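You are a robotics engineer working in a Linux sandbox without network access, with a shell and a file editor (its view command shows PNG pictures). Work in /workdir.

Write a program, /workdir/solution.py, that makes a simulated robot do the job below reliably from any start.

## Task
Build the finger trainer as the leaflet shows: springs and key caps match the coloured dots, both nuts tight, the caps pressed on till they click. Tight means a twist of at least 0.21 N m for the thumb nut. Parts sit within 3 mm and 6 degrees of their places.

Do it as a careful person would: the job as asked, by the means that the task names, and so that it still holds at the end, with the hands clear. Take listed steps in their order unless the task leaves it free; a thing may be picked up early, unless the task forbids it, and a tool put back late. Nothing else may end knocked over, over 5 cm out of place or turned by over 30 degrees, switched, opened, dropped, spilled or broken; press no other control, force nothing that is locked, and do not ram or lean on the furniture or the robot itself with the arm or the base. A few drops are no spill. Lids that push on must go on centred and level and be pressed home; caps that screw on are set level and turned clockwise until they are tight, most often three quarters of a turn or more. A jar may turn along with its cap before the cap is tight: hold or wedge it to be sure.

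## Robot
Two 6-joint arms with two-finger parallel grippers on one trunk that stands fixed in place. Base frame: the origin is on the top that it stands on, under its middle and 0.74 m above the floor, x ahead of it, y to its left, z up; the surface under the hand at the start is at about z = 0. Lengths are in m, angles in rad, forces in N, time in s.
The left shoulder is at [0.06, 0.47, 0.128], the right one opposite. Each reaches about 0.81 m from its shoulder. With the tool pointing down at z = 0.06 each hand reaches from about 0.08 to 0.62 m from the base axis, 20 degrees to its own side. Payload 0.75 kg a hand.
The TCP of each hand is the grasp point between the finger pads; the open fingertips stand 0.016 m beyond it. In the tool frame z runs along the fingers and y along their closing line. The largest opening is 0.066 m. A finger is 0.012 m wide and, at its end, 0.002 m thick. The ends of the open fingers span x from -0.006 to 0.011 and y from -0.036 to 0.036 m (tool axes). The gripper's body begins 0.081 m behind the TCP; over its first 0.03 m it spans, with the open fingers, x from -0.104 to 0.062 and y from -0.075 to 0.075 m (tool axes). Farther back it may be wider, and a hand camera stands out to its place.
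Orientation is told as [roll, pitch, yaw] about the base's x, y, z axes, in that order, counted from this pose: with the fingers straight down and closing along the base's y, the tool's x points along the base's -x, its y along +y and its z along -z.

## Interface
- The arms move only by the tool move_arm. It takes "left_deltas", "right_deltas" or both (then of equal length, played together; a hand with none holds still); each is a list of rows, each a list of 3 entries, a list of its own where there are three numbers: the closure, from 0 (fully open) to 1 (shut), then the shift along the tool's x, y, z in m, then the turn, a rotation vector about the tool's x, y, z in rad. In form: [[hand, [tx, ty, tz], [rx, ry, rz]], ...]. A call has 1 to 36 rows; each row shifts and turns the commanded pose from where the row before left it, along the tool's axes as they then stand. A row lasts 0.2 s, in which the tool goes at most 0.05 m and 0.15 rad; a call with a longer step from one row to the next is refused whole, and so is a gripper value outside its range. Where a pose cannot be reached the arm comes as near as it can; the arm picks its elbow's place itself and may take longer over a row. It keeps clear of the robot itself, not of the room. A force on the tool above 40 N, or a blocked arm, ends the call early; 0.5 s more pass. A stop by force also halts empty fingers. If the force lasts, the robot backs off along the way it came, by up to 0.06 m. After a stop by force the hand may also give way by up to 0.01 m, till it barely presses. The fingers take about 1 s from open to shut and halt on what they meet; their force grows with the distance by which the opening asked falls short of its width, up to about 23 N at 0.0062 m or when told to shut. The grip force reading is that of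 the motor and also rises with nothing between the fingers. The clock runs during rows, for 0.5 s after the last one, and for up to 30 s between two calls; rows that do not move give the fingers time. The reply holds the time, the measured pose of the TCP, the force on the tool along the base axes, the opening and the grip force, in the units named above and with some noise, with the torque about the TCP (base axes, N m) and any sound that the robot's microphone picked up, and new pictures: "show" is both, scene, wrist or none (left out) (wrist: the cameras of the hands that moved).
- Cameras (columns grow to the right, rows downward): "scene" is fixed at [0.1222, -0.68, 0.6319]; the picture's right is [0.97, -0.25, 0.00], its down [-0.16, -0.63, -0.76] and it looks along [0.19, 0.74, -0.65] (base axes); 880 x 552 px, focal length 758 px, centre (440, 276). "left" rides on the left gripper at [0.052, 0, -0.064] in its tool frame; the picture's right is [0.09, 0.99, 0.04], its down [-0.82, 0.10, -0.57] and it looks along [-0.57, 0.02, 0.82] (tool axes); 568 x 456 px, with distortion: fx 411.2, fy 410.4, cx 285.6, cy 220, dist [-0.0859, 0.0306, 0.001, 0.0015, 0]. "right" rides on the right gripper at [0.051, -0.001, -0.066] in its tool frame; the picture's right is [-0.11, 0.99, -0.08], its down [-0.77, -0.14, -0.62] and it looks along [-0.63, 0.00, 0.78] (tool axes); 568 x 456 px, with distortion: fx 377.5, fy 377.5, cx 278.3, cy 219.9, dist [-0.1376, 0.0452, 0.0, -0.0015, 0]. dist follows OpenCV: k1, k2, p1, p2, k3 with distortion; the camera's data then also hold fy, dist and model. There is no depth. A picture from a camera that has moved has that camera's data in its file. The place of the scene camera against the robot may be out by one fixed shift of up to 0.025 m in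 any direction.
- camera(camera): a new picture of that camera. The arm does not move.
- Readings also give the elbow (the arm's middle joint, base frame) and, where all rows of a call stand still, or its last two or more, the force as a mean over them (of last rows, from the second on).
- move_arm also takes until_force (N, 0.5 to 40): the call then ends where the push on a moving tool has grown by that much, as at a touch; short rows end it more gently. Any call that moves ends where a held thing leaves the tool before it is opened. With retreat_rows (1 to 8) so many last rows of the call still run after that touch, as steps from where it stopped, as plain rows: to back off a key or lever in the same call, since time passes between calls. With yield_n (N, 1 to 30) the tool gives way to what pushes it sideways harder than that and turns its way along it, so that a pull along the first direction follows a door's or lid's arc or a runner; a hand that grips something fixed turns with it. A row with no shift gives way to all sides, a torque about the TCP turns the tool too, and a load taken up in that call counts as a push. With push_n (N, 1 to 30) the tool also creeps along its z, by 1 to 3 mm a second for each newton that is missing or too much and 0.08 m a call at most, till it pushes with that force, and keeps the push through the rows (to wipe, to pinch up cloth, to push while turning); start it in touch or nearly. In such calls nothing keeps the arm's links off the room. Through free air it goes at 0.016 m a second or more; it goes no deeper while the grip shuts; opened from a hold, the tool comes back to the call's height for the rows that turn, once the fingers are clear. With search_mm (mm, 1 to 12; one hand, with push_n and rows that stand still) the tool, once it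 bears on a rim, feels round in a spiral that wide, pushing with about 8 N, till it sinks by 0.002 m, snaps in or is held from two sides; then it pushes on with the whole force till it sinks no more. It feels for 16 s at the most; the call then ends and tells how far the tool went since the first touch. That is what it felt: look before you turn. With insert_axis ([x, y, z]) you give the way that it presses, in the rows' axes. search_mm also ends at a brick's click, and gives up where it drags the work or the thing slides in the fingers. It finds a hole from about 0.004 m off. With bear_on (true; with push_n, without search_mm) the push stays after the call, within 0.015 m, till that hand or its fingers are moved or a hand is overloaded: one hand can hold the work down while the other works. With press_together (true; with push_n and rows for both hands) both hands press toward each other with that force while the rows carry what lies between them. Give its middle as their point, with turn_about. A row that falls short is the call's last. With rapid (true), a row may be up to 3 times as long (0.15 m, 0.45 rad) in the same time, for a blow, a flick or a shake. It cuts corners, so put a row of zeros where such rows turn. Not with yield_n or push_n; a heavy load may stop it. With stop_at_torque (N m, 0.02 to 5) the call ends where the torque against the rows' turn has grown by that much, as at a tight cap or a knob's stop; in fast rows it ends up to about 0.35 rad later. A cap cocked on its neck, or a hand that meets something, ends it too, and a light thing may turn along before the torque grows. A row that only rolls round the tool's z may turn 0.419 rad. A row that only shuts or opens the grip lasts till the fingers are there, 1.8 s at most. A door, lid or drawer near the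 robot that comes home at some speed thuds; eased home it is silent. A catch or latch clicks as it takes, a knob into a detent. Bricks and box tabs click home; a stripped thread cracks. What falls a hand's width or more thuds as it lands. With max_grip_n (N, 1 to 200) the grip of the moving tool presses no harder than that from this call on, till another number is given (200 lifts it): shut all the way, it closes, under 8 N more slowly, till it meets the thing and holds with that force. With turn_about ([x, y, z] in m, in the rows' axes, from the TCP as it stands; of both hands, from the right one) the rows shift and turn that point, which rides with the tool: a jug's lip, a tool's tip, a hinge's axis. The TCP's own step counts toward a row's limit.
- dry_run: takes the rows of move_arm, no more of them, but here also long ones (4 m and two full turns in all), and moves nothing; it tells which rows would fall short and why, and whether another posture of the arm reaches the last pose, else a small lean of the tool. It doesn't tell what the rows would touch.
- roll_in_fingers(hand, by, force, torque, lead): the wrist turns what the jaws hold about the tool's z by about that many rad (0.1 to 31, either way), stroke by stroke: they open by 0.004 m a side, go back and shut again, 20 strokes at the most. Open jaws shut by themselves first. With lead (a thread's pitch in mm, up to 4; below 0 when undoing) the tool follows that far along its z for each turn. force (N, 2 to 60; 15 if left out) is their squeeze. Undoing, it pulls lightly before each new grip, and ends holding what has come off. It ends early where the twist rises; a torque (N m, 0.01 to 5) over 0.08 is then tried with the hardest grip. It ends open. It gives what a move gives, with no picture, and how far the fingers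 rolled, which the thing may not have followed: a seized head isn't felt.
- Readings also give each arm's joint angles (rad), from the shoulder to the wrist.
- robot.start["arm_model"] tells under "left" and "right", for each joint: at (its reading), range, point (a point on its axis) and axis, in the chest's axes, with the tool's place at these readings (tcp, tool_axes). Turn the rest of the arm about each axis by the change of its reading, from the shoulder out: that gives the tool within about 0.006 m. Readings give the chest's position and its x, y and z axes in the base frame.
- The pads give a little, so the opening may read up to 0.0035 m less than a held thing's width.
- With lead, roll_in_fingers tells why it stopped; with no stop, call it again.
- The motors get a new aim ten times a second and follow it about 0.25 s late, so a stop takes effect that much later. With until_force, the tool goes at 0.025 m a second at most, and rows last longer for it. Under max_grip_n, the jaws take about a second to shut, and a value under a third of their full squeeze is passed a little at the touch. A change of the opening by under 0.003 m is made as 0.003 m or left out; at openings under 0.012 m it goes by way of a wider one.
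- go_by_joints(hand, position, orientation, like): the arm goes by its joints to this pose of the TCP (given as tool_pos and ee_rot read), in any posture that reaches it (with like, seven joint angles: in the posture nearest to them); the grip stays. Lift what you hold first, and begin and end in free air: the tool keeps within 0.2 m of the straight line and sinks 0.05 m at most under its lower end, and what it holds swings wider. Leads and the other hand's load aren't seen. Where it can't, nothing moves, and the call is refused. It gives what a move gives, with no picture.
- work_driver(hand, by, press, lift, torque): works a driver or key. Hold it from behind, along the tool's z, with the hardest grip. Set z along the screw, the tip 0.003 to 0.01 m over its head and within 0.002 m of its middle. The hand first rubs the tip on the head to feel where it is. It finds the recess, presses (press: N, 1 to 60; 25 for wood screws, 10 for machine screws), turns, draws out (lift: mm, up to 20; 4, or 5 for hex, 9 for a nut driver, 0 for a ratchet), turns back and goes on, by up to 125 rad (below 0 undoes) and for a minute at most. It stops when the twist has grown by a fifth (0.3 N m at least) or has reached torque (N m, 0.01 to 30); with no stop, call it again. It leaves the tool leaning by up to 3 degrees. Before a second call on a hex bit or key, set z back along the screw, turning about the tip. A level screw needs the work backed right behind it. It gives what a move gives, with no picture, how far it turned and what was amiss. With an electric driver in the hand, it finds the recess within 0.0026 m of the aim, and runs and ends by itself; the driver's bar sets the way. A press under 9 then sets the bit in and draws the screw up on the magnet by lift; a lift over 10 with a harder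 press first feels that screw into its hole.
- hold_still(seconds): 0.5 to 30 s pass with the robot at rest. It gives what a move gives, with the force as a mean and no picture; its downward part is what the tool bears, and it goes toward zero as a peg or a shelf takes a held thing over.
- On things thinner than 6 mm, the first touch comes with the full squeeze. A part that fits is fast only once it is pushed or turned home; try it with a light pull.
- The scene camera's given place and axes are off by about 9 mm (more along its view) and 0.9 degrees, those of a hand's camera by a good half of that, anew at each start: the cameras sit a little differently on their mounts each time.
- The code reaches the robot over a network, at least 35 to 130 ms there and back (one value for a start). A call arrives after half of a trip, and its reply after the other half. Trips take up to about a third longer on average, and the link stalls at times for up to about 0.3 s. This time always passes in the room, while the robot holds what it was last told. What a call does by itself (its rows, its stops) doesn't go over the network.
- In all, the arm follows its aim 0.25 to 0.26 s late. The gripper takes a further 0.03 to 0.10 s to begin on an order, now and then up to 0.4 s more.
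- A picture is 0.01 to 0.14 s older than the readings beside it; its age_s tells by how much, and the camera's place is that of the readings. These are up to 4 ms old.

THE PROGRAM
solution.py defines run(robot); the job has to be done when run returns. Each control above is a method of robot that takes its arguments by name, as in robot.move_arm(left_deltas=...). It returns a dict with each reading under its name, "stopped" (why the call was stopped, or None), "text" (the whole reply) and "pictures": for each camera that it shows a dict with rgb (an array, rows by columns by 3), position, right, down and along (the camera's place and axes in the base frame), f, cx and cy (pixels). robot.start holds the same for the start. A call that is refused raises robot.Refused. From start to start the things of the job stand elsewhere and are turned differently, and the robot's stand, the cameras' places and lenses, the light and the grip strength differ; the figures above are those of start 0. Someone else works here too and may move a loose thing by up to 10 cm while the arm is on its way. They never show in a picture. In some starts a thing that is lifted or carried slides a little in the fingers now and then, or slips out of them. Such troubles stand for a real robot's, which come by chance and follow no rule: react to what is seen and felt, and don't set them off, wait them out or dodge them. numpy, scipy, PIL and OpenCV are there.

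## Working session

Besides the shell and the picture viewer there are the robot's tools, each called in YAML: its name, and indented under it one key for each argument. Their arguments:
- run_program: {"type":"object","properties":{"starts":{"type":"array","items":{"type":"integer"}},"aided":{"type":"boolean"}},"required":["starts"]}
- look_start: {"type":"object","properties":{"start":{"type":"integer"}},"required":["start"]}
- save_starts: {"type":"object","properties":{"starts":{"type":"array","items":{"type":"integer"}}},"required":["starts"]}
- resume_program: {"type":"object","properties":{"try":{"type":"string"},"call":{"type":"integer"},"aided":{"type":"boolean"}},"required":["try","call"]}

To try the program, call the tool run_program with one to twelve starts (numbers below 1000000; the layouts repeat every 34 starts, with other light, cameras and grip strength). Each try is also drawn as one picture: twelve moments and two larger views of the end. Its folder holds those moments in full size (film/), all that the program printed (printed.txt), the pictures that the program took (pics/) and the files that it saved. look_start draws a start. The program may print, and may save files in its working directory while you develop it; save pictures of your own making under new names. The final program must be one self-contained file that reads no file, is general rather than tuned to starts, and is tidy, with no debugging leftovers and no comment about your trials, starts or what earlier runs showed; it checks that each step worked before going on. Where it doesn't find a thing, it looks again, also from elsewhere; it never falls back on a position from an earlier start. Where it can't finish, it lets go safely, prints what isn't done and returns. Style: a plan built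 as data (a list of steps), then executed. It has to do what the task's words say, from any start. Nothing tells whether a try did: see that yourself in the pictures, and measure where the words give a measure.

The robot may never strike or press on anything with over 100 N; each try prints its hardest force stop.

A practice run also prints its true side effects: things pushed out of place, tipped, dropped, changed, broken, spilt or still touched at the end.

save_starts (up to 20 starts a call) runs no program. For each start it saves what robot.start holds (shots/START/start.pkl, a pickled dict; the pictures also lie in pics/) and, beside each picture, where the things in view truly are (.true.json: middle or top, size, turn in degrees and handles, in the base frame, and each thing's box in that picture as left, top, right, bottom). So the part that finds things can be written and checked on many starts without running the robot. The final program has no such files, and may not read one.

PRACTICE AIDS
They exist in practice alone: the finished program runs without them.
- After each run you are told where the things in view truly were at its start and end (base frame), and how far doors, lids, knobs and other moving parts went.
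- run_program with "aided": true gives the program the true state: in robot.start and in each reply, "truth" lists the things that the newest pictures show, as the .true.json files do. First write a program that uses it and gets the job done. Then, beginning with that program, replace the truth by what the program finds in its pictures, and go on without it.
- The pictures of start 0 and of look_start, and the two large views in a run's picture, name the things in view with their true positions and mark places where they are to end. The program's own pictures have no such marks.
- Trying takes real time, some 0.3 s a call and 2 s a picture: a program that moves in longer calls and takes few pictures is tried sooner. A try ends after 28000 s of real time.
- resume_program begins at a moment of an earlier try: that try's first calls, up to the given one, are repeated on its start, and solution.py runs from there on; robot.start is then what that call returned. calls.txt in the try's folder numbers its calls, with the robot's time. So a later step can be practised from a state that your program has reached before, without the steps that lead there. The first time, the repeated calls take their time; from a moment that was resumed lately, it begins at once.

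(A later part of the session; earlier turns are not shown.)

View /workdir/view/a.png

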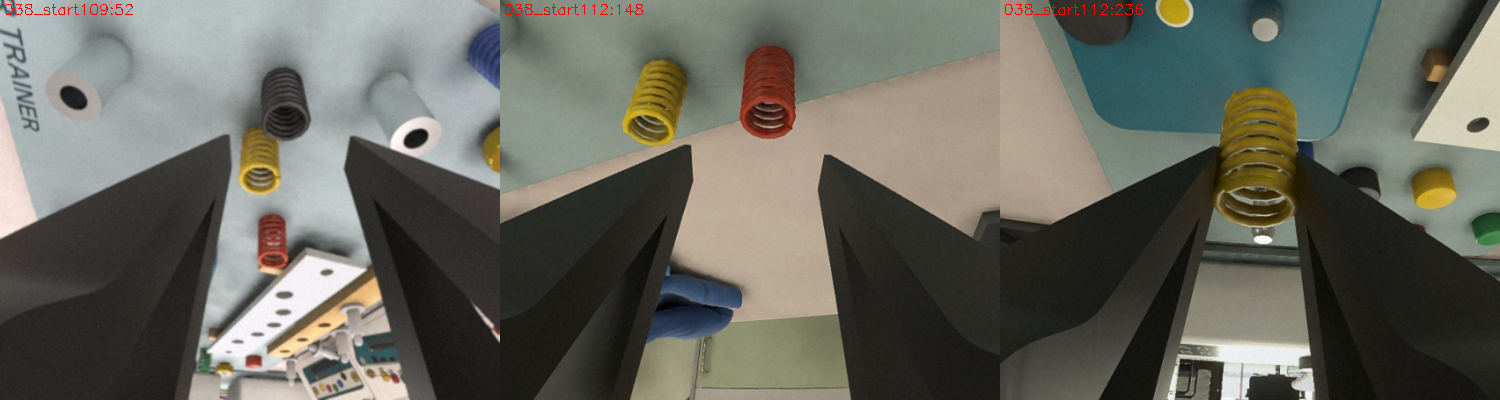

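```bash
cd /workdir; grep 'found spring black\|found cap black' runs/038_start109/log.txt | sed 's/  */ /g'; grep 'found spring red' runs/038_start112/log.txt| sed 's/  */ /g'; grep -l -i 'class Replay' dev/*.py; cat src/f_world.py
```

```text
[51 133] found spring black [320.27 129.82 19.53] 0 0.78
[94 246] found spring black [364.72 105.11 19.22] 0 0.79
[839 1384] found cap black [ 361.54 -358.49 11.01] 0 0.86
[51 136] found spring red [283.82 212.02 17.77] 0 0.86
[191 362] found spring red [234.67 187.98 17.84] 0 0.82
dev/load.py
# ------------------------------------------------------ a model of the table

COLOURS = ("black", "blue", "green", "red", "yellow")
HUES = {"red": 355, "yellow": 45, "green": 120, "blue": 220}
KIT = ([(kind, colour) for kind in ("spring", "cap") for colour in COLOURS]
       + [("plunger", "plain")] * 5 + [("spacer", "plain")] * 2 + [("nut", "yellow")] * 2 + [("plate", "plain")])
LEAST_MERIT = {"spring": 0.45, "plunger": 0.42, "spacer": 0.42, "nut": 0.5, "cap": 0.58}
RACK_FLOOR = 3 * MM
STICKS = np.array([[-85, 70, 0], [85, 70, 0]]) * MM  # they carry the plate; in the rack's frame
LEVEL_SPREAD = [1e-4, 1e-4, 0.03, 4 * MM, 4 * MM, 0.05 * MM]
NEAR_SPREAD = [0.02] * 3 + [1 * MM] * 3
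TOPPLED_SPREAD = [0.1, 0.1, 0.001, 2 * MM, 2 * MM, 2 * MM]


@dataclass(eq=False)
class Thing:
    kind: str
    shape: object
    pose: np.ndarray
    colour: str = "plain"
    merit: float = 1.0

    @property
    def middle(self):
        return apply(self.pose, self.shape.height / 2 * UP)

    @property
    def top(self):
        return apply(self.pose, self.shape.height * UP)[2]

    @property
    def toppled(self):
        return self.pose[2, 2] < 0.99

    @property
    def size(self):
        """The radius of a ball around the middle that holds it."""
        return np.hypot(self.shape.radius, self.shape.height / 2)

    def distance(self, points):
        return self.shape.distance(apply(invert(self.pose), points))


def colour_name(rgb, ground):
    """Names a colour that was seen against a ground of the given brightness."""
    hue, saturation, value = cv2.cvtColor(np.float32([[rgb]]), cv2.COLOR_RGB2HSV)[0, 0]
    if saturation < 0.3:
        return "black" if value < 0.72 * ground else "plain"
    return min(HUES, key=lambda name: abs((HUES[name] - hue + 180) % 360 - 180))


def colours_at(points, views):
    """The median colour of the points, in each view that shows any."""
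    seen = [view.sample(uv)[view.shows(uv)] for view in views for uv in [view.project(points)]]
    return [np.median(colours, 0) for colours in seen if len(colours)] or [np.zeros(3)]


def colour_of(thing, views):
    colours = []
    for view in views:
        rim = apply(thing.pose, thing.shape.outline(apply(invert(thing.pose), view.eye))[:, :3])
        colours += colours_at(rim + 0.13 * (thing.middle - rim), [view])
    ground = colours_at(circle(thing.middle, thing.size + 10 * MM)[:, :3], views)
    thing.hsv = cv2.cvtColor(np.float32([[np.median(colours, 0)]]), cv2.COLOR_RGB2HSV)[0, 0] / (1, 1, np.median(ground, 0).max())  # DEV
    return colour_name(np.median(colours, 0), np.median(ground, 0).max())


def best_views(views, point, count=6):
    return sorted((view for view in views if view.shows(view.project(point))),
                  key=lambda view: length(view.eye - point))[:count]


def resting(shape, rotation, floor):
    """The pose of a round part that is turned so, has its middle over the origin and touches the floor."""
    z, r = shape.profile.T
    lowest = np.min((z - shape.height / 2) * rotation[2, 2] - r * length(rotation[2, :2]))
    return frame(rotation, (floor - lowest) * UP - rotation[:, 2] * shape.height / 2)


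def level_spread(pose, yaw, shift):
    """The covariance, in the pose's own axes, of a thing that can only turn and shift on a level floor."""
    axes = np.kron(np.eye(2), pose[:3, :3])
    return axes.T @ np.diag(np.square([0.002, 0.002, yaw, shift, shift, 0.1 * MM])) @ axes


def standing_turns(kind):
    return [np.eye(3)] + [about_y(np.pi)] * (kind == "nut")


def lying_turns(kind, step):
    """The ways in which a part lies flat on a floor; a plunger rests on its collar and its pin."""
    return [about_z(yaw * DEG) @ about_y((103 if kind == "plunger" else 90) * DEG) for yaw in range(0, 360, step)]


def toppled_turns(kind):
    """The ways in which a part may lie, or lean on something, when it does not stand level."""
    turns = [(tilt, yaw) for tilt in (55, 67, 79, 91, 103) for yaw in range(0, 360, 10)]
    if kind != "plunger":
        turns = [(90, yaw) for yaw in range(0, 180, 10)]
        turns += [(tilt, yaw) for tilt in (22, 45, 68) for yaw in range(0, 360, 15)]
    return [about_z(yaw * DEG) @ about_y(tilt * DEG) for tilt, yaw in turns]


def end_for_end(part):
    return part.pose @ frame(about_y(np.pi), part.shape.height * UP)


def top_shade(shape, pose, views):
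    """How bright the middle of a part's top is against the rest of that end: low for a hole, None if unseen."""
    top = shape.height * UP
    shades = [np.sum(colours_at(apply(pose, circle(top, 0.15 * shape.radius)[:, :3]), [view]))
              / (np.sum(colours_at(apply(pose, circle(top, 0.55 * shape.radius)[:, :3]), [view])) + 1)
              for view in views if unit(apply(invert(pose), view.eye) - top)[2] > 0.3]
    return np.median(shades) if shades else None


def turn_cap_right(cap, views):
    """A cap's outline is much the same either way up; its hole tells which end is the foot."""
    top, foot = (top_shade(cap.shape, pose, views) or 0.62 for pose in (cap.pose, end_for_end(cap)))
    cap.shade = top, foot  # DEV
    if top < foot:
        cap.pose = end_for_end(cap)


def common_print(points, views):
    """For a grid of points, how much pattern the views have in common there: most if it lies on a printed face."""
    uvs = [view.project(points) for view in views]
    shown = np.array([view.shows(uv) for view, uv in zip(views, uvs)])
    shades = [np.log(view.sample(uv).sum(2) + 30) for view, uv in zip(views, uvs)]
    patterns = shown * [shade - cv2.GaussianBlur(shade, (0, 0), 3) for shade in shades]
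    return (patterns.sum(0) ** 2 - (patterns ** 2).sum(0)) / (shown.sum(0) ** 2 + 1)


class World:
    """Where things are: the mat, the rack, the leaflet, the base, the loose parts and those already mounted."""

    def __init__(self, base, scale):
        self.base, self.scale, self.shapes = base, scale, kit_shapes(scale)
        self.mat_top = base[2, 3] - self.shapes["base"].height
        self.table = self.mat_top - self.shapes["mat"].height
        self.mat, self.leaflet, self.holders = None, None, []
        self.loose, self.mounted, self.fast, self.letdowns = [], {}, set(), []

    @property
    def parts(self):
        return self.loose + list(self.mounted.values())

    def on_base(self, point):
        """A pose on the base, from a point of the drawing."""
        return self.base @ frame(None, self.scale * np.asarray(point))

    @property
    def plate_is_on(self):
        return any(part.kind == "plate" for part in self.mounted.values())

    def outline(self, eye):
        """The base's outline, with the plate's once that is on."""
        plate = self.shapes["plate"].outline(eye) + np.pad(self.scale * PLATE_SEAT, (0, 4))
        return np.concatenate([base_outline(self.scale, eye)] + [plate] * self.plate_is_on)

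    def dot_colours(self, views):
        """The colour of each dot, in the order of the pegs."""
        votes = collections.Counter()
        for (index, dot), view in itertools.product(enumerate(DOTS), views):
            inside, ring = (colours_at(apply(self.on_base(dot), circle(0, radius * self.scale)[:, :3]), [view])[0]
                            for radius in (2 * MM, 5.6 * MM))
            votes[index, colour_name(inside, ring.max())] += 1
        log('dots', dict(votes))  # DEV
        return max(itertools.permutations(COLOURS), key=lambda order: sum(votes[pair] for pair in enumerate(order)))

    def move_base(self, base):
        base = nudged(self.base, step_to(self.base, base) * (0, 0, 1, 1, 1, 0))
        for part in self.mounted.values():
            part.pose = base @ invert(self.base) @ part.pose
        self.base = base

    def solids(self, *but):
        fixed = {"base": [-BASE_THICKNESS * UP], "rest": [PALM_REST], "stud": STUDS, "peg": PEGS}
        things = [Thing(kind, self.shapes[kind], self.on_base(point)) for kind in fixed for point in fixed[kind]]
        things += [self.mat, self.leaflet] + self.holders + self.parts
        return [thing for thing in things if thing and thing not in but]

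    def hidden(self, *but):
        """A test for points that lie behind known things."""
        def test(points, eye):
            middle, reach = points.mean(0), np.ptp(points, axis=0).max() + 0.13
            near = [thing for thing in self.solids(*but) if thing.distance(middle) < reach]
            return behind(lambda way: np.min([np.ones(way.shape[:-1])] + [thing.distance(way) for thing in near], 0),
                          points, eye, 0.13)
        return test

    def edge_field(self, views):
        return EdgeField(views, (0.06, -0.43, self.table), (0.62, 0.43, self.table + 0.09))

    def is_taken(self, thing, *but):
        return any(other.distance(thing.middle) < 4 * MM for other in self.solids(*but))

    def candidates(self, edges, kind, poses, spread, count):
        """Things of a kind that the views seem to show, where nothing else is known to be."""
        shape, found = self.shapes[kind], []
        for _, pose in edges.search(shape.outline, poses, 8 * count):
            thing = Thing(kind, shape, pose)
            views = best_views(edges.views, thing.middle) if isinstance(shape, Turned) else edges.views
            if len(found) < count and len(views) > 1 and (kind == "mat" or not self.is_taken(thing)):
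                fit = fit_pose(shape.outline, pose, spread, views, (4, 3, 2, 2))
                thing.pose, thing.merit = fit.pose, fit.merit
                if isinstance(shape, Turned):
                    thing.colour = colour_of(thing, views)
                found.append(thing)
        return found

    def find_slab(self, edges, kind, floor, yaws):
        poses = [frame(about_z(yaw * DEG), floor * UP) for yaw in yaws]
        found = self.candidates(edges, kind, poses, LEVEL_SPREAD, 4)
        best = max(found, key=lambda thing: thing.merit, default=None)
        log('slab', kind, np.sort([t.merit for t in found])[::-1], best and best.middle * 1e3)  # DEV
        return best if best and best.merit > 0.25 else None

    def find_base_again(self, edges):
        poses = [frame(about_z(yaw * DEG) @ self.base[:3, :3], self.base[2, 3] * UP) for yaw in np.arange(-60, 61, 1.5)]
        guesses = [self.base] + [pose for _, pose in edges.search(self.outline, poses, 3)]
        fit = max((fit_pose(self.outline, guess, LEVEL_SPREAD, best_views(edges.views, guess[:3, 3]))
                   for guess in guesses), key=lambda fit: fit.support)
        log('base again', step_to(self.base, fit.pose) * 1e3, fit.support)  # DEV
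        if fit.support < 0.25:
            raise Trouble("the base is not to be seen")
        self.move_base(fit.pose)

    def is_still_there(self, thing, views):
        fit = fit_pose(thing.shape.outline, thing.pose, NEAR_SPREAD, best_views(views, thing.middle), (4, 3, 2, 2))
        return fit.merit > 0.7 * thing.merit

    def refit(self, part, views):
        """Finds from close views how a part lies, even if it has rolled; a fit that rests on a floor counts more."""
        shape, hidden, (x, y, _) = part.shape, self.hidden(part), part.middle
        tilts = [(axis, [-0.3, 0, 0.3]) for axis in (0, 1)]
        guesses = [guess for pose in (part.pose, end_for_end(part))
                   for guess in variations(pose, along(pose[:3, 2], part.middle), *tilts)]
        fits = [free := best_fit(shape.outline, guesses, TOPPLED_SPREAD, views, hidden)]
        edges = EdgeField(views, (x - 0.06, y - 0.06, self.table), (x + 0.06, y + 0.06, self.table + 0.06))
        ways = standing_turns(part.kind), lying_turns(part.kind, 10)
        for floor, turns in itertools.product((self.table, self.mat_top), ways):
            poses = [resting(shape, rotation, floor) for rotation in turns]
            nearest = max(poses, key=lambda pose: pose[:3, 2] @ free.pose[:3, 2])
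            guesses = [pose for _, pose in edges.search(shape.outline, poses, 5)]
            for pose in guesses + [shifted(nearest, replace(part, pose=free.pose).middle * (1, 1, 0))]:
                if not self.is_taken(replace(part, pose=pose), part):
                    fits.append(best_fit(shape.outline, [pose], level_spread(pose, 0.1, 2 * MM), views, hidden))
        return max(fits, key=lambda fit: fit.merit + 0.04 * (fit is not free))

    def centre_on_pin(self, seat, views):
        """The plungers have play in the plate, so a cap's seat is put where its plunger's pin is seen."""
        plunger = min((part for part in self.mounted.values() if part.kind == "plunger"),
                      key=lambda part: part.distance(self.on_base(seat.point)[:3, 3]))
        spread = [0.02, 0.02, 0.001, 0.7 * MM, 0.7 * MM, 0.4 * MM]
        fit = fit_pose(plunger.shape.outline, plunger.pose, spread, views, (5, 4, 3, 2, 2), self.hidden(plunger))
        log('  pin', apply(invert(plunger.pose) @ fit.pose, plunger.shape.height * UP)[:2] * 1e3, round(fit.support, 2))  # DEV
        if fit.support > 0.3:
            seat.point[:2] = apply(invert(self.base) @ fit.pose, plunger.shape.height * UP)[:2] / self.scale

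    def check_seat(self, seat, views):
        """Notes whether a seat holds its part, where the views leave no doubt."""
        part = self.mounted.get(seat) or Thing(seat.kind, self.shapes[seat.kind], self.on_base(seat.point), seat.colour)
        fit = fit_pose(part.shape.outline, part.pose, NEAR_SPREAD, views, (5, 4, 3, 2, 2), self.hidden(part))
        log('  seat', seat.kind, seat.colour, seat in self.mounted, step_to(part.pose, fit.pose) * 1e3, round(fit.support, 2), round(fit.weakest, 2), fit.points)  # DEV
        if seat in self.mounted and fit.points > 40 and fit.support < 0.25:
            del self.mounted[seat]
            self.fast.discard(seat)
        elif self.missing()[seat.kind, seat.colour] and fit.support > 0.45:
            self.mounted[seat] = part

    def find_leaflet(self, views):
        """The leaflet leans back on its stand, somewhere behind the mat."""
        shape, cell, found = self.shapes["leaflet"], 3 * MM, []
        grid = lattice(np.arange(-0.35, 0.35, cell), np.arange(0, 0.13, cell), [0])[:, :, 0]
        views = [view for view in views if view.eye[0] > self.mat.middle[0]]
        for gap, yaw in itertools.product(np.arange(0, 0.07, cell), np.arange(177, 183.1, 1.5)):
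            foot = self.mat.pose @ frame(about_z(yaw * DEG) @ about_x(60 * DEG), (0, -self.mat.shape.half[1] - gap, 0))
            score = common_print(apply(foot, grid), views).sum(1)
            score = ndimage.uniform_filter(score, int(2 * shape.half[0] / cell), mode="constant")
            found.append((score.max(), foot @ frame(None, (grid[score.argmax(), 0, 0], shape.half[1], -shape.height))))
        self.leaflet = Thing("leaflet", shape, max(found, key=lambda pair: pair[0])[1])
        log('leaflet', apply(invert(self.mat.pose) @ self.leaflet.pose, (0, -shape.half[1], shape.height)) * 1e3, max(found, key=lambda pair: pair[0])[0])  # DEV

    def find_furniture(self, edges):
        self.mat = self.find_slab(edges, "mat", self.table, np.arange(70, 110, 0.6))
        rack = self.find_slab(edges, "rack", self.mat_top, np.arange(70, 110, 1.2))
        if not (self.mat and rack):
            raise Trouble("the mat and its rack are not to be seen")
        self.find_leaflet(edges.views)
        self.holders = [rack] + [Thing("stick", self.shapes["stick"], rack.pose @ frame(None, self.scale * stick))
                                 for stick in STICKS]

    def update(self, views):
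        """Forgets what is no longer in its place, and looks for whatever is missing, the likelier ways first."""
        edges = self.edge_field(views)
        self.find_base_again(edges)
        if not self.holders:
            self.find_furniture(edges)
        self.loose = [part for part in self.loose if self.is_still_there(part, views)]
        for floor in (self.holders[-1].top, self.mat_top, self.table):
            if self.missing()["plate", "plain"]:
                plate = self.find_slab(edges, "plate", floor, np.arange(0, 360, 1.5))
                self.loose += [plate] if plate and plate.merit > 0.55 else []
        tops = [thing.top for thing in self.solids() if thing.kind in ("base", "plate", "rack")]
        for floors, standing in itertools.product(([self.table, self.mat_top], tops), (True, False)):
            self.find_round_parts(edges, floors, standing)

    def missing(self):
        known = [(part.kind, part.colour) for part in self.parts]
        return collections.Counter(KIT) - collections.Counter(known)

    def letdowns_at(self, thing):
        """How often such a part was believed to be at that place, and then not got."""
        return sum(other.kind == thing.kind and length(other.middle - thing.middle) < 8 * MM for other in self.letdowns)

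    def find_round_parts(self, edges, floors, standing):
        spread = [0.005, 0.005, 0.001, 2 * MM, 2 * MM, 0.3 * MM] if standing else TOPPLED_SPREAD
        found = []
        for kind in sorted({kind for kind, _ in self.missing()} - {"plate"}):
            turns = standing_turns(kind) if standing else toppled_turns(kind)
            between = [self.mat_top + RACK_FLOOR if standing else np.mean(floors)] * (kind == "plunger")
            for floor in floors + between:
                poses = [resting(self.shapes[kind], rotation, floor) for rotation in turns]
                found += self.candidates(edges, kind, poses, spread, 14)
        for thing in sorted(found, key=lambda thing: 0.15 * self.letdowns_at(thing) - thing.merit):
            wanted = self.missing()[thing.kind, thing.colour] and not self.is_taken(thing)
            if wanted and thing.merit > (LEAST_MERIT[thing.kind] if standing else 0.33):
                self.loose.append(thing)
                if thing.kind == "cap":
                    turn_cap_right(thing, best_views(edges.views, thing.middle))
                log('found', thing.kind, thing.colour, thing.middle * 1e3, round(np.degrees(angle_between(thing.pose[:3, 2], UP))), round(thing.merit, 2))  # DEV
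```

```bash
cd /workdir && ls && wc -l src/*.py && cat build.sh && grep -n "def wrench" -A60 src/h_skills.py
```

```text
__pycache__
build.sh
dev
pics
runs
shots
solution.py
src
src_021
src_024
src_028
start0
view
  167 src/a_geometry.py
  218 src/b_view.py
  253 src/c_arm.py
  122 src/d_base.py
  101 src/e_shapes.py
  332 src/f_world.py
  170 src/g_grasps.py
  459 src/h_skills.py
   69 src/y_plan.py
    9 src/z_main.py
 1900 total
#!/bin/bash
# usage: build.sh [final | MAIN.py [CHECKPOINT.pkl]]   (a checkpoint becomes BLOB for restore(robot, BLOB))
cd /workdir
if [ "$1" = final ]; then cat src/*.py | grep -v '# DEV$' > solution.py
else cat src/[a-y]_*.py ${1:-src/z_main.py} dev/tail.py > solution.py; fi
[ -n "$2" ] && python -c "import base64,zlib;print('BLOB =',base64.b64encode(zlib.compress(open('$2','rb').read())))" >> solution.py
python -m py_compile solution.py && wc -l solution.py
363:    def wrench(self, arm, bottom):
364-        """Turns a snug nut on in small steps, while the fingertips are clear of the plate; gives the twist it took."""
365-        arm.set_opening(0)
366-        twists, most = [0, 0], 0
367-        while most < FULL_TWIST and len(twists) < 32:
368-            arm.roll(0.03 if twists[-1] > 0.1 else 0.06)
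369-            log('    wrench', round(arm.read_joints[5], 3), round(step_to(arm.read_pose, arm.command)[2], 3), arm.twist, arm.push, (arm.pose[:3, 3] * 1e3).round(1), arm.opening)  # DEV
370-            if arm.pose[2, 3] - FINGER[0, 0] < bottom + 1.5 * MM:
371-                break
372-            twists.append(arm.twist)
373-            most = max(most, np.mean(twists[-3:]))
374-        log('  WRENCHED', round(most, 2), 'tips', round((arm.pose[2, 3] - FINGER[0, 0] - bottom) * 1e3, 1), len(twists) - 2)  # DEV
375-        return most
376-
377-    # The steps of the plan
378-
379-    def mount(self, seat):
380-        """Fetches a part and sets it in. A plate that hangs on a stud at one end is lifted and set in again."""
381-        world = self.world
382-        for _ in range(3):
383-            if not self.load:
384-                self.fetch(seat)
385-            part, arm, clicks = self.load.part, self.load.arm, self.load.arm.clicks
386-            self.insert(seat)
387-            if seat.kind == "cap":
388-                self.bear_down(arm, clicks)
389-            seen = self.let_go(world.on_base(seat.point))
390-            if seat.kind != "plate" or (seen - part.pose)[2, 3] + abs(seen[2, 0]) * STUDS[1, 0] < 3 * MM:
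391-                break
392-        else:
393-            raise Trouble("the plate does not lie flat")
394-        world.loose.remove(part)
395-        world.mounted[seat] = part
396-        if seat.kind == "cap" and arm.clicks > clicks:
397-            world.fast.add(seat)
398-
399-    def click(self, seat):
400-        """Presses a cap with the shut fingertips till it clicks, or proves to be right down on its plunger already."""
401-        cap = self.world.mounted[seat]
402-        arm = self.nearest_arm(cap.middle)
403-        tips = np.array([PAD[0], 0, FINGER[0, 0]])
404-        tool = frame(about_z(arm.bearing(cap.middle)) @ DOWN, (*cap.middle[:2], cap.top)) @ frame(None, -tips)
405-        arm.closure, clicks = 1, arm.clicks
406-        self.sight_base(self.look_from(arm, shifted(tool, 0.02 * UP)))
407-        arm.lower(tool, tips, -3 * MM, limit=BUMP)
408-        self.bear_down(arm, clicks)
409-        is_down = arm.push > HARDEST_PRESS and abs(arm.height_over(tool, tips)) < 1.5 * MM
410-        self.release(arm, 0)
411-        if not (arm.clicks > clicks or is_down):
412-            raise Trouble("the cap did not click")
413-        self.world.fast.add(seat)
414-
415-    def tighten(self, seat):
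416-        """Runs a nut down and pulls it tight. One that binds high up is taken off and set on anew."""
417-        nut, bottom = self.world.mounted[seat], self.world.on_base(seat.point - THREAD_LENGTH * UP)[2, 3]
418-        arm, opening = self.nearest_arm(nut.middle), grip_width(nut) + 12 * MM
419-        for _ in range(3):
420-            arm.closure = 1 - opening / WIDEST
421-            if not self.run_down(arm, nut, bottom):
422-                self.take_off(arm, seat)
423-                self.mount(seat)
```

```bash
cd /workdir && grep -n "SURVEY" src/*.py && grep -n "def survey" -A70 src/h_skills.py src/f_world.py | head -170; grep -n -B4 "def circle(" src/b_view.py; tail -5 src/f_world.py; head -5 src/g_grasps.py; cat dev/ed.py
```

```text
src/h_skills.py:3:SURVEY = np.array([(x, y * side) for side in (-1, 1) for row, y in enumerate((0.31, 0.18, 0.05))
src/h_skills.py:5:SURVEY_SHIFTS = [(0, 0), (-0.035, 0.04), (-0.08, -0.04), (-0.01, -0.06), (-0.06, 0.06)]
src/h_skills.py:6:SURVEY_HEIGHT, TRAVEL_HEIGHT = 0.26, 0.165
src/h_skills.py:79:        camera = frame(about_z(0.1 * arm.side - np.pi / 2) @ about_x(np.pi), (*spot, self.world.table + SURVEY_HEIGHT))
src/h_skills.py:94:        spots = SURVEY + SURVEY_SHIFTS[self.surveys % len(SURVEY_SHIFTS)]
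src/h_skills.py:97:        log('SURVEY', self.surveys, 'missing', dict(self.world.missing()))  # DEV
src/h_skills.py:92:    def survey(self):
src/h_skills.py-93-        """Looks the whole table over, each time from other places."""
src/h_skills.py-94-        spots = SURVEY + SURVEY_SHIFTS[self.surveys % len(SURVEY_SHIFTS)]
src/h_skills.py-95-        self.surveys += 1
src/h_skills.py-96-        self.world.update([self.look_down(spot) for spot in sorted(spots, key=lambda spot: spot[1] >= 0)])
src/h_skills.py-97-        log('SURVEY', self.surveys, 'missing', dict(self.world.missing()))  # DEV
src/h_skills.py-98-
src/h_skills.py-99-    def audit(self, *seats):
src/h_skills.py-100-        """Looks at the base from three sides, and notes which of the seats in view hold their parts."""
src/h_skills.py-101-        world, middle = self.world, self.world.on_base(PLATE_SEAT)[:3, 3]
src/h_skills.py-102-        arm = next(arm for arm in [self.nearest_arm(middle)] + self.arms if not (self.load and self.load.arm is arm))
src/h_skills.py-103-        views = [self.look_at(arm, middle, -arm.side * heading * DEG, lean * DEG, 0.19)
src/h_skills.py-104-                 for heading, lean in ((45, 35), (90, 12), (130, 35))]
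src/h_skills.py-105-        world.find_base_again(world.edge_field(views))
src/h_skills.py-106-        for seat in seats:
src/h_skills.py-107-            if (seat.kind in ("nut", "cap")) == world.plate_is_on:
src/h_skills.py-108-                world.check_seat(seat, views)
src/h_skills.py-109-                if seat.kind == "cap" and seat not in world.mounted:
src/h_skills.py-110-                    world.centre_on_pin(seat, views)
src/h_skills.py-111-
src/h_skills.py-112-    def inspect(self, part):
src/h_skills.py-113-        """Looks at a toppled part from three sides, to learn just how it lies."""
src/h_skills.py-114-        x, y, _ = part.middle - self.world.mat.middle
src/h_skills.py-115-        arm = self.nearest_arm(part.middle)
src/h_skills.py-116-        headings = np.arctan2(0.3 * y, x) + np.arange(-70, 71, 10) * DEG
src/h_skills.py-117-        easy = [heading for heading in headings if arm.reaches(self.viewpoint(arm, part.middle, heading))]
src/h_skills.py-118-        views = [self.look_at(arm, part.middle, heading)
src/h_skills.py-119-                 for heading in np.quantile(easy if len(easy) > 5 else headings, (0, 0.5, 1))]
src/h_skills.py-120-        fit = self.world.refit(part, views)
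src/h_skills.py-121-        log('  inspected', len(easy), step_to(part.pose, fit.pose) * 1e3, round(np.degrees(angle_between(fit.pose[:3, 2], UP))), round(fit.support, 2), round(fit.weakest, 2), fit.points)  # DEV
src/h_skills.py-122-        for view in views: show(view, part.shape, fit.pose)  # DEV
src/h_skills.py-123-        if fit.merit < 0.3:
src/h_skills.py-124-            self.lose(part, "is not where it seemed to lie")
src/h_skills.py-125-        part.pose = fit.pose
src/h_skills.py-126-        if part.kind == "cap":
src/h_skills.py-127-            turn_cap_right(part, views)
src/h_skills.py-128-
src/h_skills.py-129-    def lose(self, part, why):
src/h_skills.py-130-        self.world.loose.remove(part)
src/h_skills.py-131-        self.world.letdowns.append(part)
src/h_skills.py-132-        self.load = None
src/h_skills.py-133-        raise Trouble(f"the {part.kind} {why}")
src/h_skills.py-134-
src/h_skills.py-135-    def sight_base(self, view):
src/h_skills.py-136-        """Takes the base's place from the view, if that shows enough of it."""
src/h_skills.py-137-        world = self.world
src/h_skills.py-138-        spread = [0.002, 0.002, 0.01, 1.5 * MM, 1.5 * MM, 0.5 * MM]
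src/h_skills.py-139-        fit = fit_pose(world.outline, world.base, spread, [view], (8, 6, 4, 3, 2), world.hidden())
src/h_skills.py-140-        log('  base', step_to(world.base, fit.pose) * 1e3, round(fit.support, 2), fit.points)  # DEV
src/h_skills.py-141-        if fit.points > 40 and fit.support < 0.35:
src/h_skills.py-142-            raise Trouble("the base is not where it was")
src/h_skills.py-143-        if fit.points > 15 and fit.support > 0.55:
src/h_skills.py-144-            world.move_base(fit.pose)
src/h_skills.py-145-
src/h_skills.py-146-    def sight_load(self, view):
src/h_skills.py-147-        """Sees how the part sits between the fingers; tells whether it has slid."""
src/h_skills.py-148-        load, outline = self.load, self.load.part.shape.outline
src/h_skills.py-149-        if load.is_gone:
src/h_skills.py-150-            self.lose(load.part, "slipped out of the fingers")
src/h_skills.py-151-        tool = view.pose @ invert(load.arm.mount)
src/h_skills.py-152-        spread = [0.01, 0.02, 0.01, 0.5 * MM, 0.5 * MM, 0.7 * MM]
src/h_skills.py-153-        fit = slid = best_fit(outline, [tool @ load.gripped], spread, [view])
src/h_skills.py-154-        if fit.merit < 0.6:
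src/h_skills.py-155-            slides = variations(tool @ load.gripped, tool @ frame(None, PAD), (1, np.arange(-3, 4) * 0.12),
src/h_skills.py-156-                                (3, np.arange(-3, 4) * 1.7 * MM), (5, np.arange(-1, 5) * 2.2 * MM))
src/h_skills.py-157-            slid = best_fit(outline, slides, spread, [view])
src/h_skills.py-158-            log('  slid?', step_to(tool @ load.gripped, slid.pose) * 1e3, round(fit.merit, 2), round(slid.merit, 2))  # DEV
src/h_skills.py-159-        if has_slid := slid.merit > fit.merit + 0.17:
src/h_skills.py-160-            fit, load.gripped = slid, invert(tool) @ slid.pose
src/h_skills.py-161-        log('  in hand', step_to(tool @ load.gripped, fit.pose) * 1e3, round(fit.support, 2), round(fit.weakest, 2), fit.points, load.arm.opening, 'SLID' * int(has_slid))  # DEV
src/h_skills.py-162-        show(view, load.part.shape, fit.pose)  # DEV
83-
84-# An outline is an array with a row for each edge point: its place, its tangent (anticlockwise as the
85-# eye sees the shape) and a sign: 1 where the inside is brighter, -1 where darker, 0 where unknown.
86-
87:def circle(centre, radius, sign=0, count=24):
            if wanted and thing.merit > (LEAST_MERIT[thing.kind] if standing else 0.33):
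                self.loose.append(thing)
                if thing.kind == "cap":
                    turn_cap_right(thing, best_views(edges.views, thing.middle))
                log('found', thing.kind, thing.colour, thing.middle * 1e3, round(np.degrees(angle_between(thing.pose[:3, 2], UP))), round(thing.merit, 2))  # DEV
# ------------------------------------------------------------------ grasps

PAD = np.array([3.3, 0, 9.5]) * MM
GRIP_HEIGHT = {"spring": 22, "plunger": 25, "spacer": 27, "nut": 9.5, "cap": 9, "plate": 2.5}
REVERSIBLE = ("spring", "spacer")
def sub(f,a,b):
    f='/workdir/src/'+[x for x in __import__('os').listdir('/workdir/src') if x.startswith(f)][0] if '/' not in f else f
    s=open(f).read();assert s.count(a)==1,(f,s.count(a),a);open(f,'w').write(s.replace(a,b))
```

```bash
cd /workdir && sed -n 1,92p src/h_skills.py && sed -n 162,460p src/h_skills.py
```

```text
# ------------------------------------------------------------------ skills

SURVEY = np.array([(x, y * side) for side in (-1, 1) for row, y in enumerate((0.31, 0.18, 0.05))
                   for x in (0.24, 0.33, 0.42, 0.50)[::(-1) ** row]])
SURVEY_SHIFTS = [(0, 0), (-0.035, 0.04), (-0.08, -0.04), (-0.01, -0.06), (-0.06, 0.06)]
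SURVEY_HEIGHT, TRAVEL_HEIGHT = 0.26, 0.165

THREAD_LENGTH, THREAD_PITCH = 8.3 * MM, 1.25 * MM
TOUCH, BUMP, HARDEST_PRESS = 3.0, 9.0, 31.0
SNUG_TWIST, TIGHT_TWIST, FULL_TWIST = 0.15, 0.3, 0.35


@dataclass(eq=False)
class Seat:
    """Where a part belongs in the drawing."""
    kind: str
    colour: str
    point: np.ndarray


@dataclass
class Load:
    """A part in a hand: where it came from, and its pose in the tool's frame as gripped and as last seen."""
    arm: Arm
    part: Thing
    origin: np.ndarray
    gripped: np.ndarray
    held: np.ndarray

    @property
    def foot(self):
        return self.held[:3, 3]

    @property
    def is_gone(self):
        return self.arm.opening < min(grip_width(self.part) - 7 * MM, 10 * MM)


class Builder:
    """The robot, what it knows of the table, and what it can do there."""

    def __init__(self, robot):
        self.robot, self.arms = robot, [Arm(robot, name) for name in ("left", "right")]
        self.world = self.colours = self.busy = self.load = None
        self.surveys, self.strokes = 0, collections.Counter()

    # Getting about

    def nearest_arm(self, point):
        return self.arms[int(point[1] < 0)]

    def use(self, arm):
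        """Only one arm is over the work at a time."""
        if self.busy not in (None, arm):
            self.busy.go(*self.route(self.busy, self.busy.home))
        self.busy = arm

    def route(self, arm, goal):
        height = (self.world.table if self.world else 0) + TRAVEL_HEIGHT
        if not arm.command_known:
            arm.go(shifted(arm.pose, max(height - arm.pose[2, 3], 0) * UP), free=False)
            arm.regain_command()
        low = [pose for pose in (arm.pose, goal) if pose[2, 3] < height - 5 * MM]
        return [shifted(pose, (height - pose[2, 3]) * UP) for pose in low] + [goal]

    def look_from(self, arm, pose):
        self.use(arm)
        return arm.look(*self.route(arm, pose))

    def viewpoint(self, arm, point, heading=None, lean=35 * DEG, height=0.16):
        return arm.viewpoint(point, max(height, self.world.table + 0.205 - point[2]), lean, heading=heading)

    def look_at(self, arm, point, *how):
        arm.closure = 0
        return self.look_from(arm, self.viewpoint(arm, point, *how))

    def look_down(self, spot):
        arm = self.nearest_arm(spot)
        camera = frame(about_z(0.1 * arm.side - np.pi / 2) @ about_x(np.pi), (*spot, self.world.table + SURVEY_HEIGHT))
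        arm.closure = 0
        return self.look_from(arm, camera @ invert(arm.mount))

    # Taking stock

    def calibrate(self):
        for arm in self.arms[::-1]:
            arm.go(*self.route(arm, arm.home))
        base, scale, views = calibrate_on_base(self.arms)
        self.world = World(base, scale)
        self.colours = self.world.dot_colours(views)

    def survey(self):
        show(view, load.part.shape, fit.pose)  # DEV
        load.part.pose, load.held = fit.pose, invert(tool) @ fit.pose
        return has_slid

    # Handling

    def pick(self, part, move):
        arm, world, tool = move.arm, self.world, move.start @ move.grasp
        arm.closure = 1 - move.opening / WIDEST
        back = 0.04 * max(-tool[2, 0], 0) * tool[:3, 0] * (1, 1, 0)  # so that a leaning hand sees the part's foot
        view = self.look_from(arm, shifted(tool, 0.02 * UP + back) @ frame(None, -0.03 * UP))
        spread = level_spread(move.start, 0.02 if part.toppled else 0.002, 1.5 * MM)
        fit = fit_pose(part.shape.outline, move.start, spread, [view], (8, 6, 4, 3, 3), world.hidden(part))
        log('  hover', step_to(move.start, fit.pose) * 1e3, round(fit.support, 2), round(fit.weakest, 2), fit.points)  # DEV
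        show(view, part.shape, fit.pose)  # DEV
        if fit.support < 0.4:
            self.lose(part, "is not where it was")
        part.pose = fit.pose
        tool = part.pose @ move.grasp
        arm.go(shifted(tool, 0.025 * UP), shifted(tool, 0.014 * UP), stride=0.015)
        arm.lower(tool, PAD, 0.5 * MM, 2.6 * MM, limit=BUMP)
        arm.set_opening(0)
        log('  gripped', arm.opening, round(grip_width(part), 4), arm.reply[arm.name + '_grasp_force'], step_to(tool, arm.pose) * 1e3)  # DEV
        if abs(arm.opening + 1.2 * MM - grip_width(part)) > 3 * MM:
            arm.dead_ends.append(tool)
            arm.set_opening(move.opening)
            self.lose(part, "did not come between the fingers")
        held = invert(move.grasp)
        held[[0, 2], 3] = (invert(arm.pose) @ part.pose)[[0, 2], 3]
        self.load = Load(arm, part, part.pose, held, held)
        arm.go(shifted(arm.pose, 0.02 * UP), stride=0.01)

    def hover(self, target_now, height, on_base):
        """Brings the load over its target and looks; gives the tool's pose that puts it there."""
        load, arm, turns = self.load, self.load.arm, spins(self.load.part)
        for _ in range(3):
            tools = target_now() @ turns @ invert(load.gripped)
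            costs = pose_costs(self.world, arm, tools, grip_width(load.part) + 7 * MM, load.part, on_base)
            if on_base and costs.min() > MOST_COST:
                raise Trouble(f"the {load.part.kind} cannot get to its place as it is held")
            view, spin = self.look_from(arm, shifted(tools[costs.argmin()], height * UP)), turns[costs.argmin()]
            has_slid = self.sight_load(view)
            entry = shifted(target_now() @ spin @ invert(load.held), (height - 0.03) * UP)
            if not has_slid and arm.linkage.spare_reach(entry) > LEAST_SPARE_REACH:
                break
            load.gripped = load.held
        if on_base:
            self.sight_base(view)
        return target_now() @ spin @ invert(load.held)

    def land(self, goal, entry, safe):
        """Lowers the load till it touches something: carefully from the entry till it is safe, then faster."""
        arm, foot = self.load.arm, self.load.foot
        arm.go(shifted(goal, (entry + 0.016) * UP), stride=0.012)
        touch = arm.lower(goal, foot, entry + 3 * MM, limit=BUMP) + TOUCH
        for height, step, slack, limit in [(safe - 2 * MM, 1.8 * MM, 0, touch), (4 * MM, 4 * MM, 0.8 * MM, touch + 3),
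                                           (-4 * MM, 1.8 * MM, 0.8 * MM, touch)]:
            if arm.lower(goal, foot, height, step, slack, limit) > limit:
                break

    def insert(self, seat):
        """Sets the load into its seat. Where it lands on a rim, it is lifted and aimed farther out on a spiral."""
        world, load, arm = self.world, self.load, self.load.arm
        entry, safe = np.array(WAY_IN[seat.kind]) * world.scale * MM
        count, pace = (10, 0.6 * MM) if load.gripped[2, 2] < -0.7 else (4, 1 * MM)
        for attempt in range(count):
            tool = self.hover(lambda: world.on_base(seat.point), entry + 0.035, on_base=True)
            self.land(shifted(tool, about_z(2.4 * attempt)[0] * pace * np.sqrt(attempt)), entry, safe)
            log('  landed', (apply(arm.pose, load.foot) - apply(tool, load.foot)) * 1e3, arm.push)  # DEV
            for _ in range(3):
                if safe < arm.height_over(tool, load.foot) < FEEL_BELOW.get(seat.kind, 0) * world.scale * MM:
                    arm.feel_round()
                    log('  felt', (apply(arm.pose, load.foot) - apply(tool, load.foot)) * 1e3, arm.push)  # DEV
            height = arm.height_over(tool, load.foot)
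            if height < safe:
                return
            if attempt and height > entry + 5 * MM:
                break
        raise Trouble(f"the {seat.kind} does not go into its place")

    def release(self, arm, opening):
        arm.press(-0.3 * MM * max(arm.push, 0))
        arm.set_opening(opening)
        arm.go(shifted(arm.pose, 0.03 * UP), stride=0.012, free=False)

    def let_go(self, target):
        """Leaves the load and gives its pose as seen; one that is laid down may roll, and is sought later."""
        arm, part, self.load = self.load.arm, self.load.part, None
        part.pose = target
        self.release(arm, grip_width(part) + 7 * MM)
        if not part.toppled:
            view = self.look_at(arm, part.middle)
            fit = fit_pose(part.shape.outline, target, NEAR_SPREAD, [view], (6, 4, 3, 2), self.world.hidden(part))
            log('  placed', step_to(target, fit.pose) * 1e3, round(fit.support, 2), round(fit.weakest, 2), fit.points)  # DEV
            show(view, part.shape, fit.pose)  # DEV
            if fit.support < 0.35:
                self.lose(part, "did not stay where it was put")
            return fit.pose

    def set_down(self, target):
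        self.land(self.hover(lambda: target, 0.04, on_base=False), 3 * MM, 3 * MM)
        self.let_go(target)

    def choose(self, seat):
        """The nearest part for a seat that is easy to get, or else the easiest."""
        world, target = self.world, self.world.on_base(seat.point)
        parts = [part for part in world.loose if (part.kind, part.colour) == (seat.kind, seat.colour)]
        if not parts:
            raise Trouble(f"the {seat.kind} is not to be seen")
        costs = {}
        for part in sorted(parts, key=lambda part: length(part.middle - target[:3, 3])):
            costs[part] = next_move(world, self.arms, part, target).cost if len(parts) > 1 else 0
            if costs[part] < 2 * RELAY_COST:
                break
        return min(costs, key=costs.get)

    def fetch(self, seat):
        """Gets a part for the seat into a hand that can put it there, if need be by way of other places."""
        part, target = self.choose(seat), self.world.on_base(seat.point)
        for _ in range(4):
            if part.toppled:
                self.inspect(part)
            move = next_move(self.world, self.arms, part, target)
            log('MOVE', seat.kind, seat.colour, move.arm.name, part.middle * 1e3, 'tilt', round(np.degrees(angle_between(part.pose[:3, 2], UP))), 'pitch', round(np.degrees(np.arctan2(-move.grasp[0, 2], -move.grasp[2, 2]))), 'cost', round(move.cost, 1), '' if move.target is target else ('RELAY', move.target[:3, 3], round(move.target[2, 2], 2)))  # DEV
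            if move.cost > MOST_COST:
                self.lose(part, "lies where no hand gets at it")
            self.pick(part, move)
            if move.target is target:
                return
            self.set_down(move.target)
        raise Trouble(f"no hand gets the {part.kind} to its place")

    def bear_down(self, arm, clicks):
        """Presses ever harder on what is under the hand, till there have been more clicks than given."""
        start = arm.pose
        for _ in range(20):
            if arm.clicks > clicks or arm.push > HARDEST_PRESS or arm.height_over(start, PAD) < -12 * MM:
                break
            arm.sink(start, PAD, 1.5 * MM, 1 * MM)
            log('    bear', step_to(start, arm.pose) * 1e3, arm.push)  # DEV

    def sight_nut(self, nut, view):
        """Takes the nut's height from the view; if the nut has shifted sideways, so has the whole base."""
        spread = [0.002] * 3 + [1.5 * MM, 1.5 * MM, 0.5 * MM]
        fit = fit_pose(nut.shape.outline, nut.pose, spread, [view], (12, 8, 6, 4, 3, 3))
        log('  nut', (fit.pose - nut.pose)[:3, 3] * 1e3, 'rise', round((fit.pose - self.world.base)[2, 3] * 1e3 - 41 * self.world.scale, 2), 'hand', (view.arm.pose - fit.pose)[:3, 3] * 1e3, round(fit.support, 2))  # DEV
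        show(view, nut.shape, fit.pose)  # DEV
        if fit.support < 0.35:
            raise Trouble("the nut is not where it was")
        self.world.move_base(shifted(self.world.base, (fit.pose - nut.pose)[:3, 3]))
        nut.pose[2, 3] = fit.pose[2, 3]

    def straddle(self, arm, nut):
        """Brings the open fingers down around a nut, and takes the weight of the descent off the arm."""
        self.sight_nut(nut, self.look_from(arm, shifted(stroke_start(arm, nut), 0.035 * UP)))
        arm.go(shifted(stroke_start(arm, nut), 0.02 * UP), stride=0.012)
        arm.lower(stroke_start(arm, nut), PAD * UP, 0, 2.6 * MM, limit=BUMP)
        arm.press(-4 * MM)

    def run_down(self, arm, nut, bottom):
        """Spins a nut with strokes of the wrist, watching it sink, till it binds; tells whether it is on the plate."""
        self.straddle(arm, nut)
        for _ in range(14):
            pace = 0.4 if nut.pose[2, 3] - bottom > 2.6 * MM else 0.1
            arm.set_opening(0)
            arm.press(THREAD_PITCH + arm.height_over(stroke_start(arm, nut), PAD) / 2)
            self.strokes[nut] += 1
            try:
                arm.roll(SWEEP - arm.read_joints[5], pace, stop_at_torque=SNUG_TWIST)
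                binds = False
            except Stopped:
                arm.press(-5 * MM)
                binds = True
            log('  stroke', round(arm.read_joints[5], 2), arm.twist, arm.push)  # DEV
            nut.pose[2, 3] -= THREAD_PITCH * (arm.read_joints[5] + SWEEP) / (2 * np.pi)
            arm.set_opening(grip_width(nut) + 12 * MM)
            if not binds:
                arm.roll(-SWEEP - arm.read_joints[5], rest=1, show="wrist")
                self.sight_nut(nut, arm.look())
            if binds or length((arm.pose - stroke_start(arm, nut))[:3, 3]) > 3.2 * MM:
                self.straddle(arm, nut)
            if binds:
                return nut.pose[2, 3] - bottom < 2 * MM
        raise Trouble("the nut does not run down")

    def take_off(self, arm, seat):
        """Undoes all the strokes that a straddled nut has had, and lifts it clear of its stud."""
        world, nut = self.world, self.world.mounted[seat]
        while self.strokes[nut]:
            arm.set_opening(grip_width(nut) + 12 * MM)
            arm.roll(SWEEP - arm.read_joints[5])
            arm.set_opening(0)
            arm.press(-THREAD_PITCH)
            arm.roll(-SWEEP - arm.read_joints[5], 0.2)
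            self.strokes[nut] -= 1
            log('  BACKED OFF', round(arm.read_joints[5], 2), arm.twist, arm.push)  # DEV
        held = frame(DOWN, (invert(arm.pose) @ nut.pose)[:3, 3] * (1, 0, 1))
        world.loose.append(world.mounted.pop(seat))
        self.load = Load(arm, nut, relay_poses(world, nut, False)[0], held, held)
        arm.go(shifted(arm.pose, 0.02 * UP), stride=3 * MM, free=False)

    def wrench(self, arm, bottom):
        """Turns a snug nut on in small steps, while the fingertips are clear of the plate; gives the twist it took."""
        arm.set_opening(0)
        twists, most = [0, 0], 0
        while most < FULL_TWIST and len(twists) < 32:
            arm.roll(0.03 if twists[-1] > 0.1 else 0.06)
            log('    wrench', round(arm.read_joints[5], 3), round(step_to(arm.read_pose, arm.command)[2], 3), arm.twist, arm.push, (arm.pose[:3, 3] * 1e3).round(1), arm.opening)  # DEV
            if arm.pose[2, 3] - FINGER[0, 0] < bottom + 1.5 * MM:
                break
            twists.append(arm.twist)
            most = max(most, np.mean(twists[-3:]))
        log('  WRENCHED', round(most, 2), 'tips', round((arm.pose[2, 3] - FINGER[0, 0] - bottom) * 1e3, 1), len(twists) - 2)  # DEV
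        return most

    # The steps of the plan

    def mount(self, seat):
        """Fetches a part and sets it in. A plate that hangs on a stud at one end is lifted and set in again."""
        world = self.world
        for _ in range(3):
            if not self.load:
                self.fetch(seat)
            part, arm, clicks = self.load.part, self.load.arm, self.load.arm.clicks
            self.insert(seat)
            if seat.kind == "cap":
                self.bear_down(arm, clicks)
            seen = self.let_go(world.on_base(seat.point))
            if seat.kind != "plate" or (seen - part.pose)[2, 3] + abs(seen[2, 0]) * STUDS[1, 0] < 3 * MM:
                break
        else:
            raise Trouble("the plate does not lie flat")
        world.loose.remove(part)
        world.mounted[seat] = part
        if seat.kind == "cap" and arm.clicks > clicks:
            world.fast.add(seat)

    def click(self, seat):
        """Presses a cap with the shut fingertips till it clicks, or proves to be right down on its plunger already."""
        cap = self.world.mounted[seat]
        arm = self.nearest_arm(cap.middle)
        tips = np.array([PAD[0], 0, FINGER[0, 0]])
        tool = frame(about_z(arm.bearing(cap.middle)) @ DOWN, (*cap.middle[:2], cap.top)) @ frame(None, -tips)
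        arm.closure, clicks = 1, arm.clicks
        self.sight_base(self.look_from(arm, shifted(tool, 0.02 * UP)))
        arm.lower(tool, tips, -3 * MM, limit=BUMP)
        self.bear_down(arm, clicks)
        is_down = arm.push > HARDEST_PRESS and abs(arm.height_over(tool, tips)) < 1.5 * MM
        self.release(arm, 0)
        if not (arm.clicks > clicks or is_down):
            raise Trouble("the cap did not click")
        self.world.fast.add(seat)

    def tighten(self, seat):
        """Runs a nut down and pulls it tight. One that binds high up is taken off and set on anew."""
        nut, bottom = self.world.mounted[seat], self.world.on_base(seat.point - THREAD_LENGTH * UP)[2, 3]
        arm, opening = self.nearest_arm(nut.middle), grip_width(nut) + 12 * MM
        for _ in range(3):
            arm.closure = 1 - opening / WIDEST
            if not self.run_down(arm, nut, bottom):
                self.take_off(arm, seat)
                self.mount(seat)
                continue
            twist = self.wrench(arm, bottom)
            self.release(arm, opening)
            if twist > TIGHT_TWIST:
                self.world.fast.add(seat)
                return
        raise Trouble("the nut did not take the full twist")

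    # After trouble, and at the end

    def check_hand(self):
        """Makes sure that a hand either holds its load or grips nothing."""
        for arm in self.arms:
            arm.doubt_command()
        if self.load:
            self.load.arm.set_opening(0)
            if self.load.is_gone:
                self.lose(self.load.part, "slipped out of the fingers")
        elif self.busy:
            self.busy.set_opening(self.busy.opening + 6 * MM)

    def free_hand(self):
        """Sets down what a hand still holds, upright if it can: where it came from, or on a free spot."""
        if load := self.load:
            spots = [] if load.part.kind == "plate" else relay_poses(self.world, load.part, True)
            targets = np.array([load.origin] + spots)
            tools = targets[:, None] @ spins(load.part) @ invert(load.gripped)
            costs = pose_costs(self.world, load.arm, tools, grip_width(load.part) + 7 * MM, load.part).min(1)
            self.set_down(targets[np.argmin(costs + RELAY_COST * (targets[:, 2, 2] < 0.9))])

    def withdraw(self):
        if self.load:
            self.release(self.load.arm, grip_width(self.load.part) + 7 * MM)
        self.use(None)
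```

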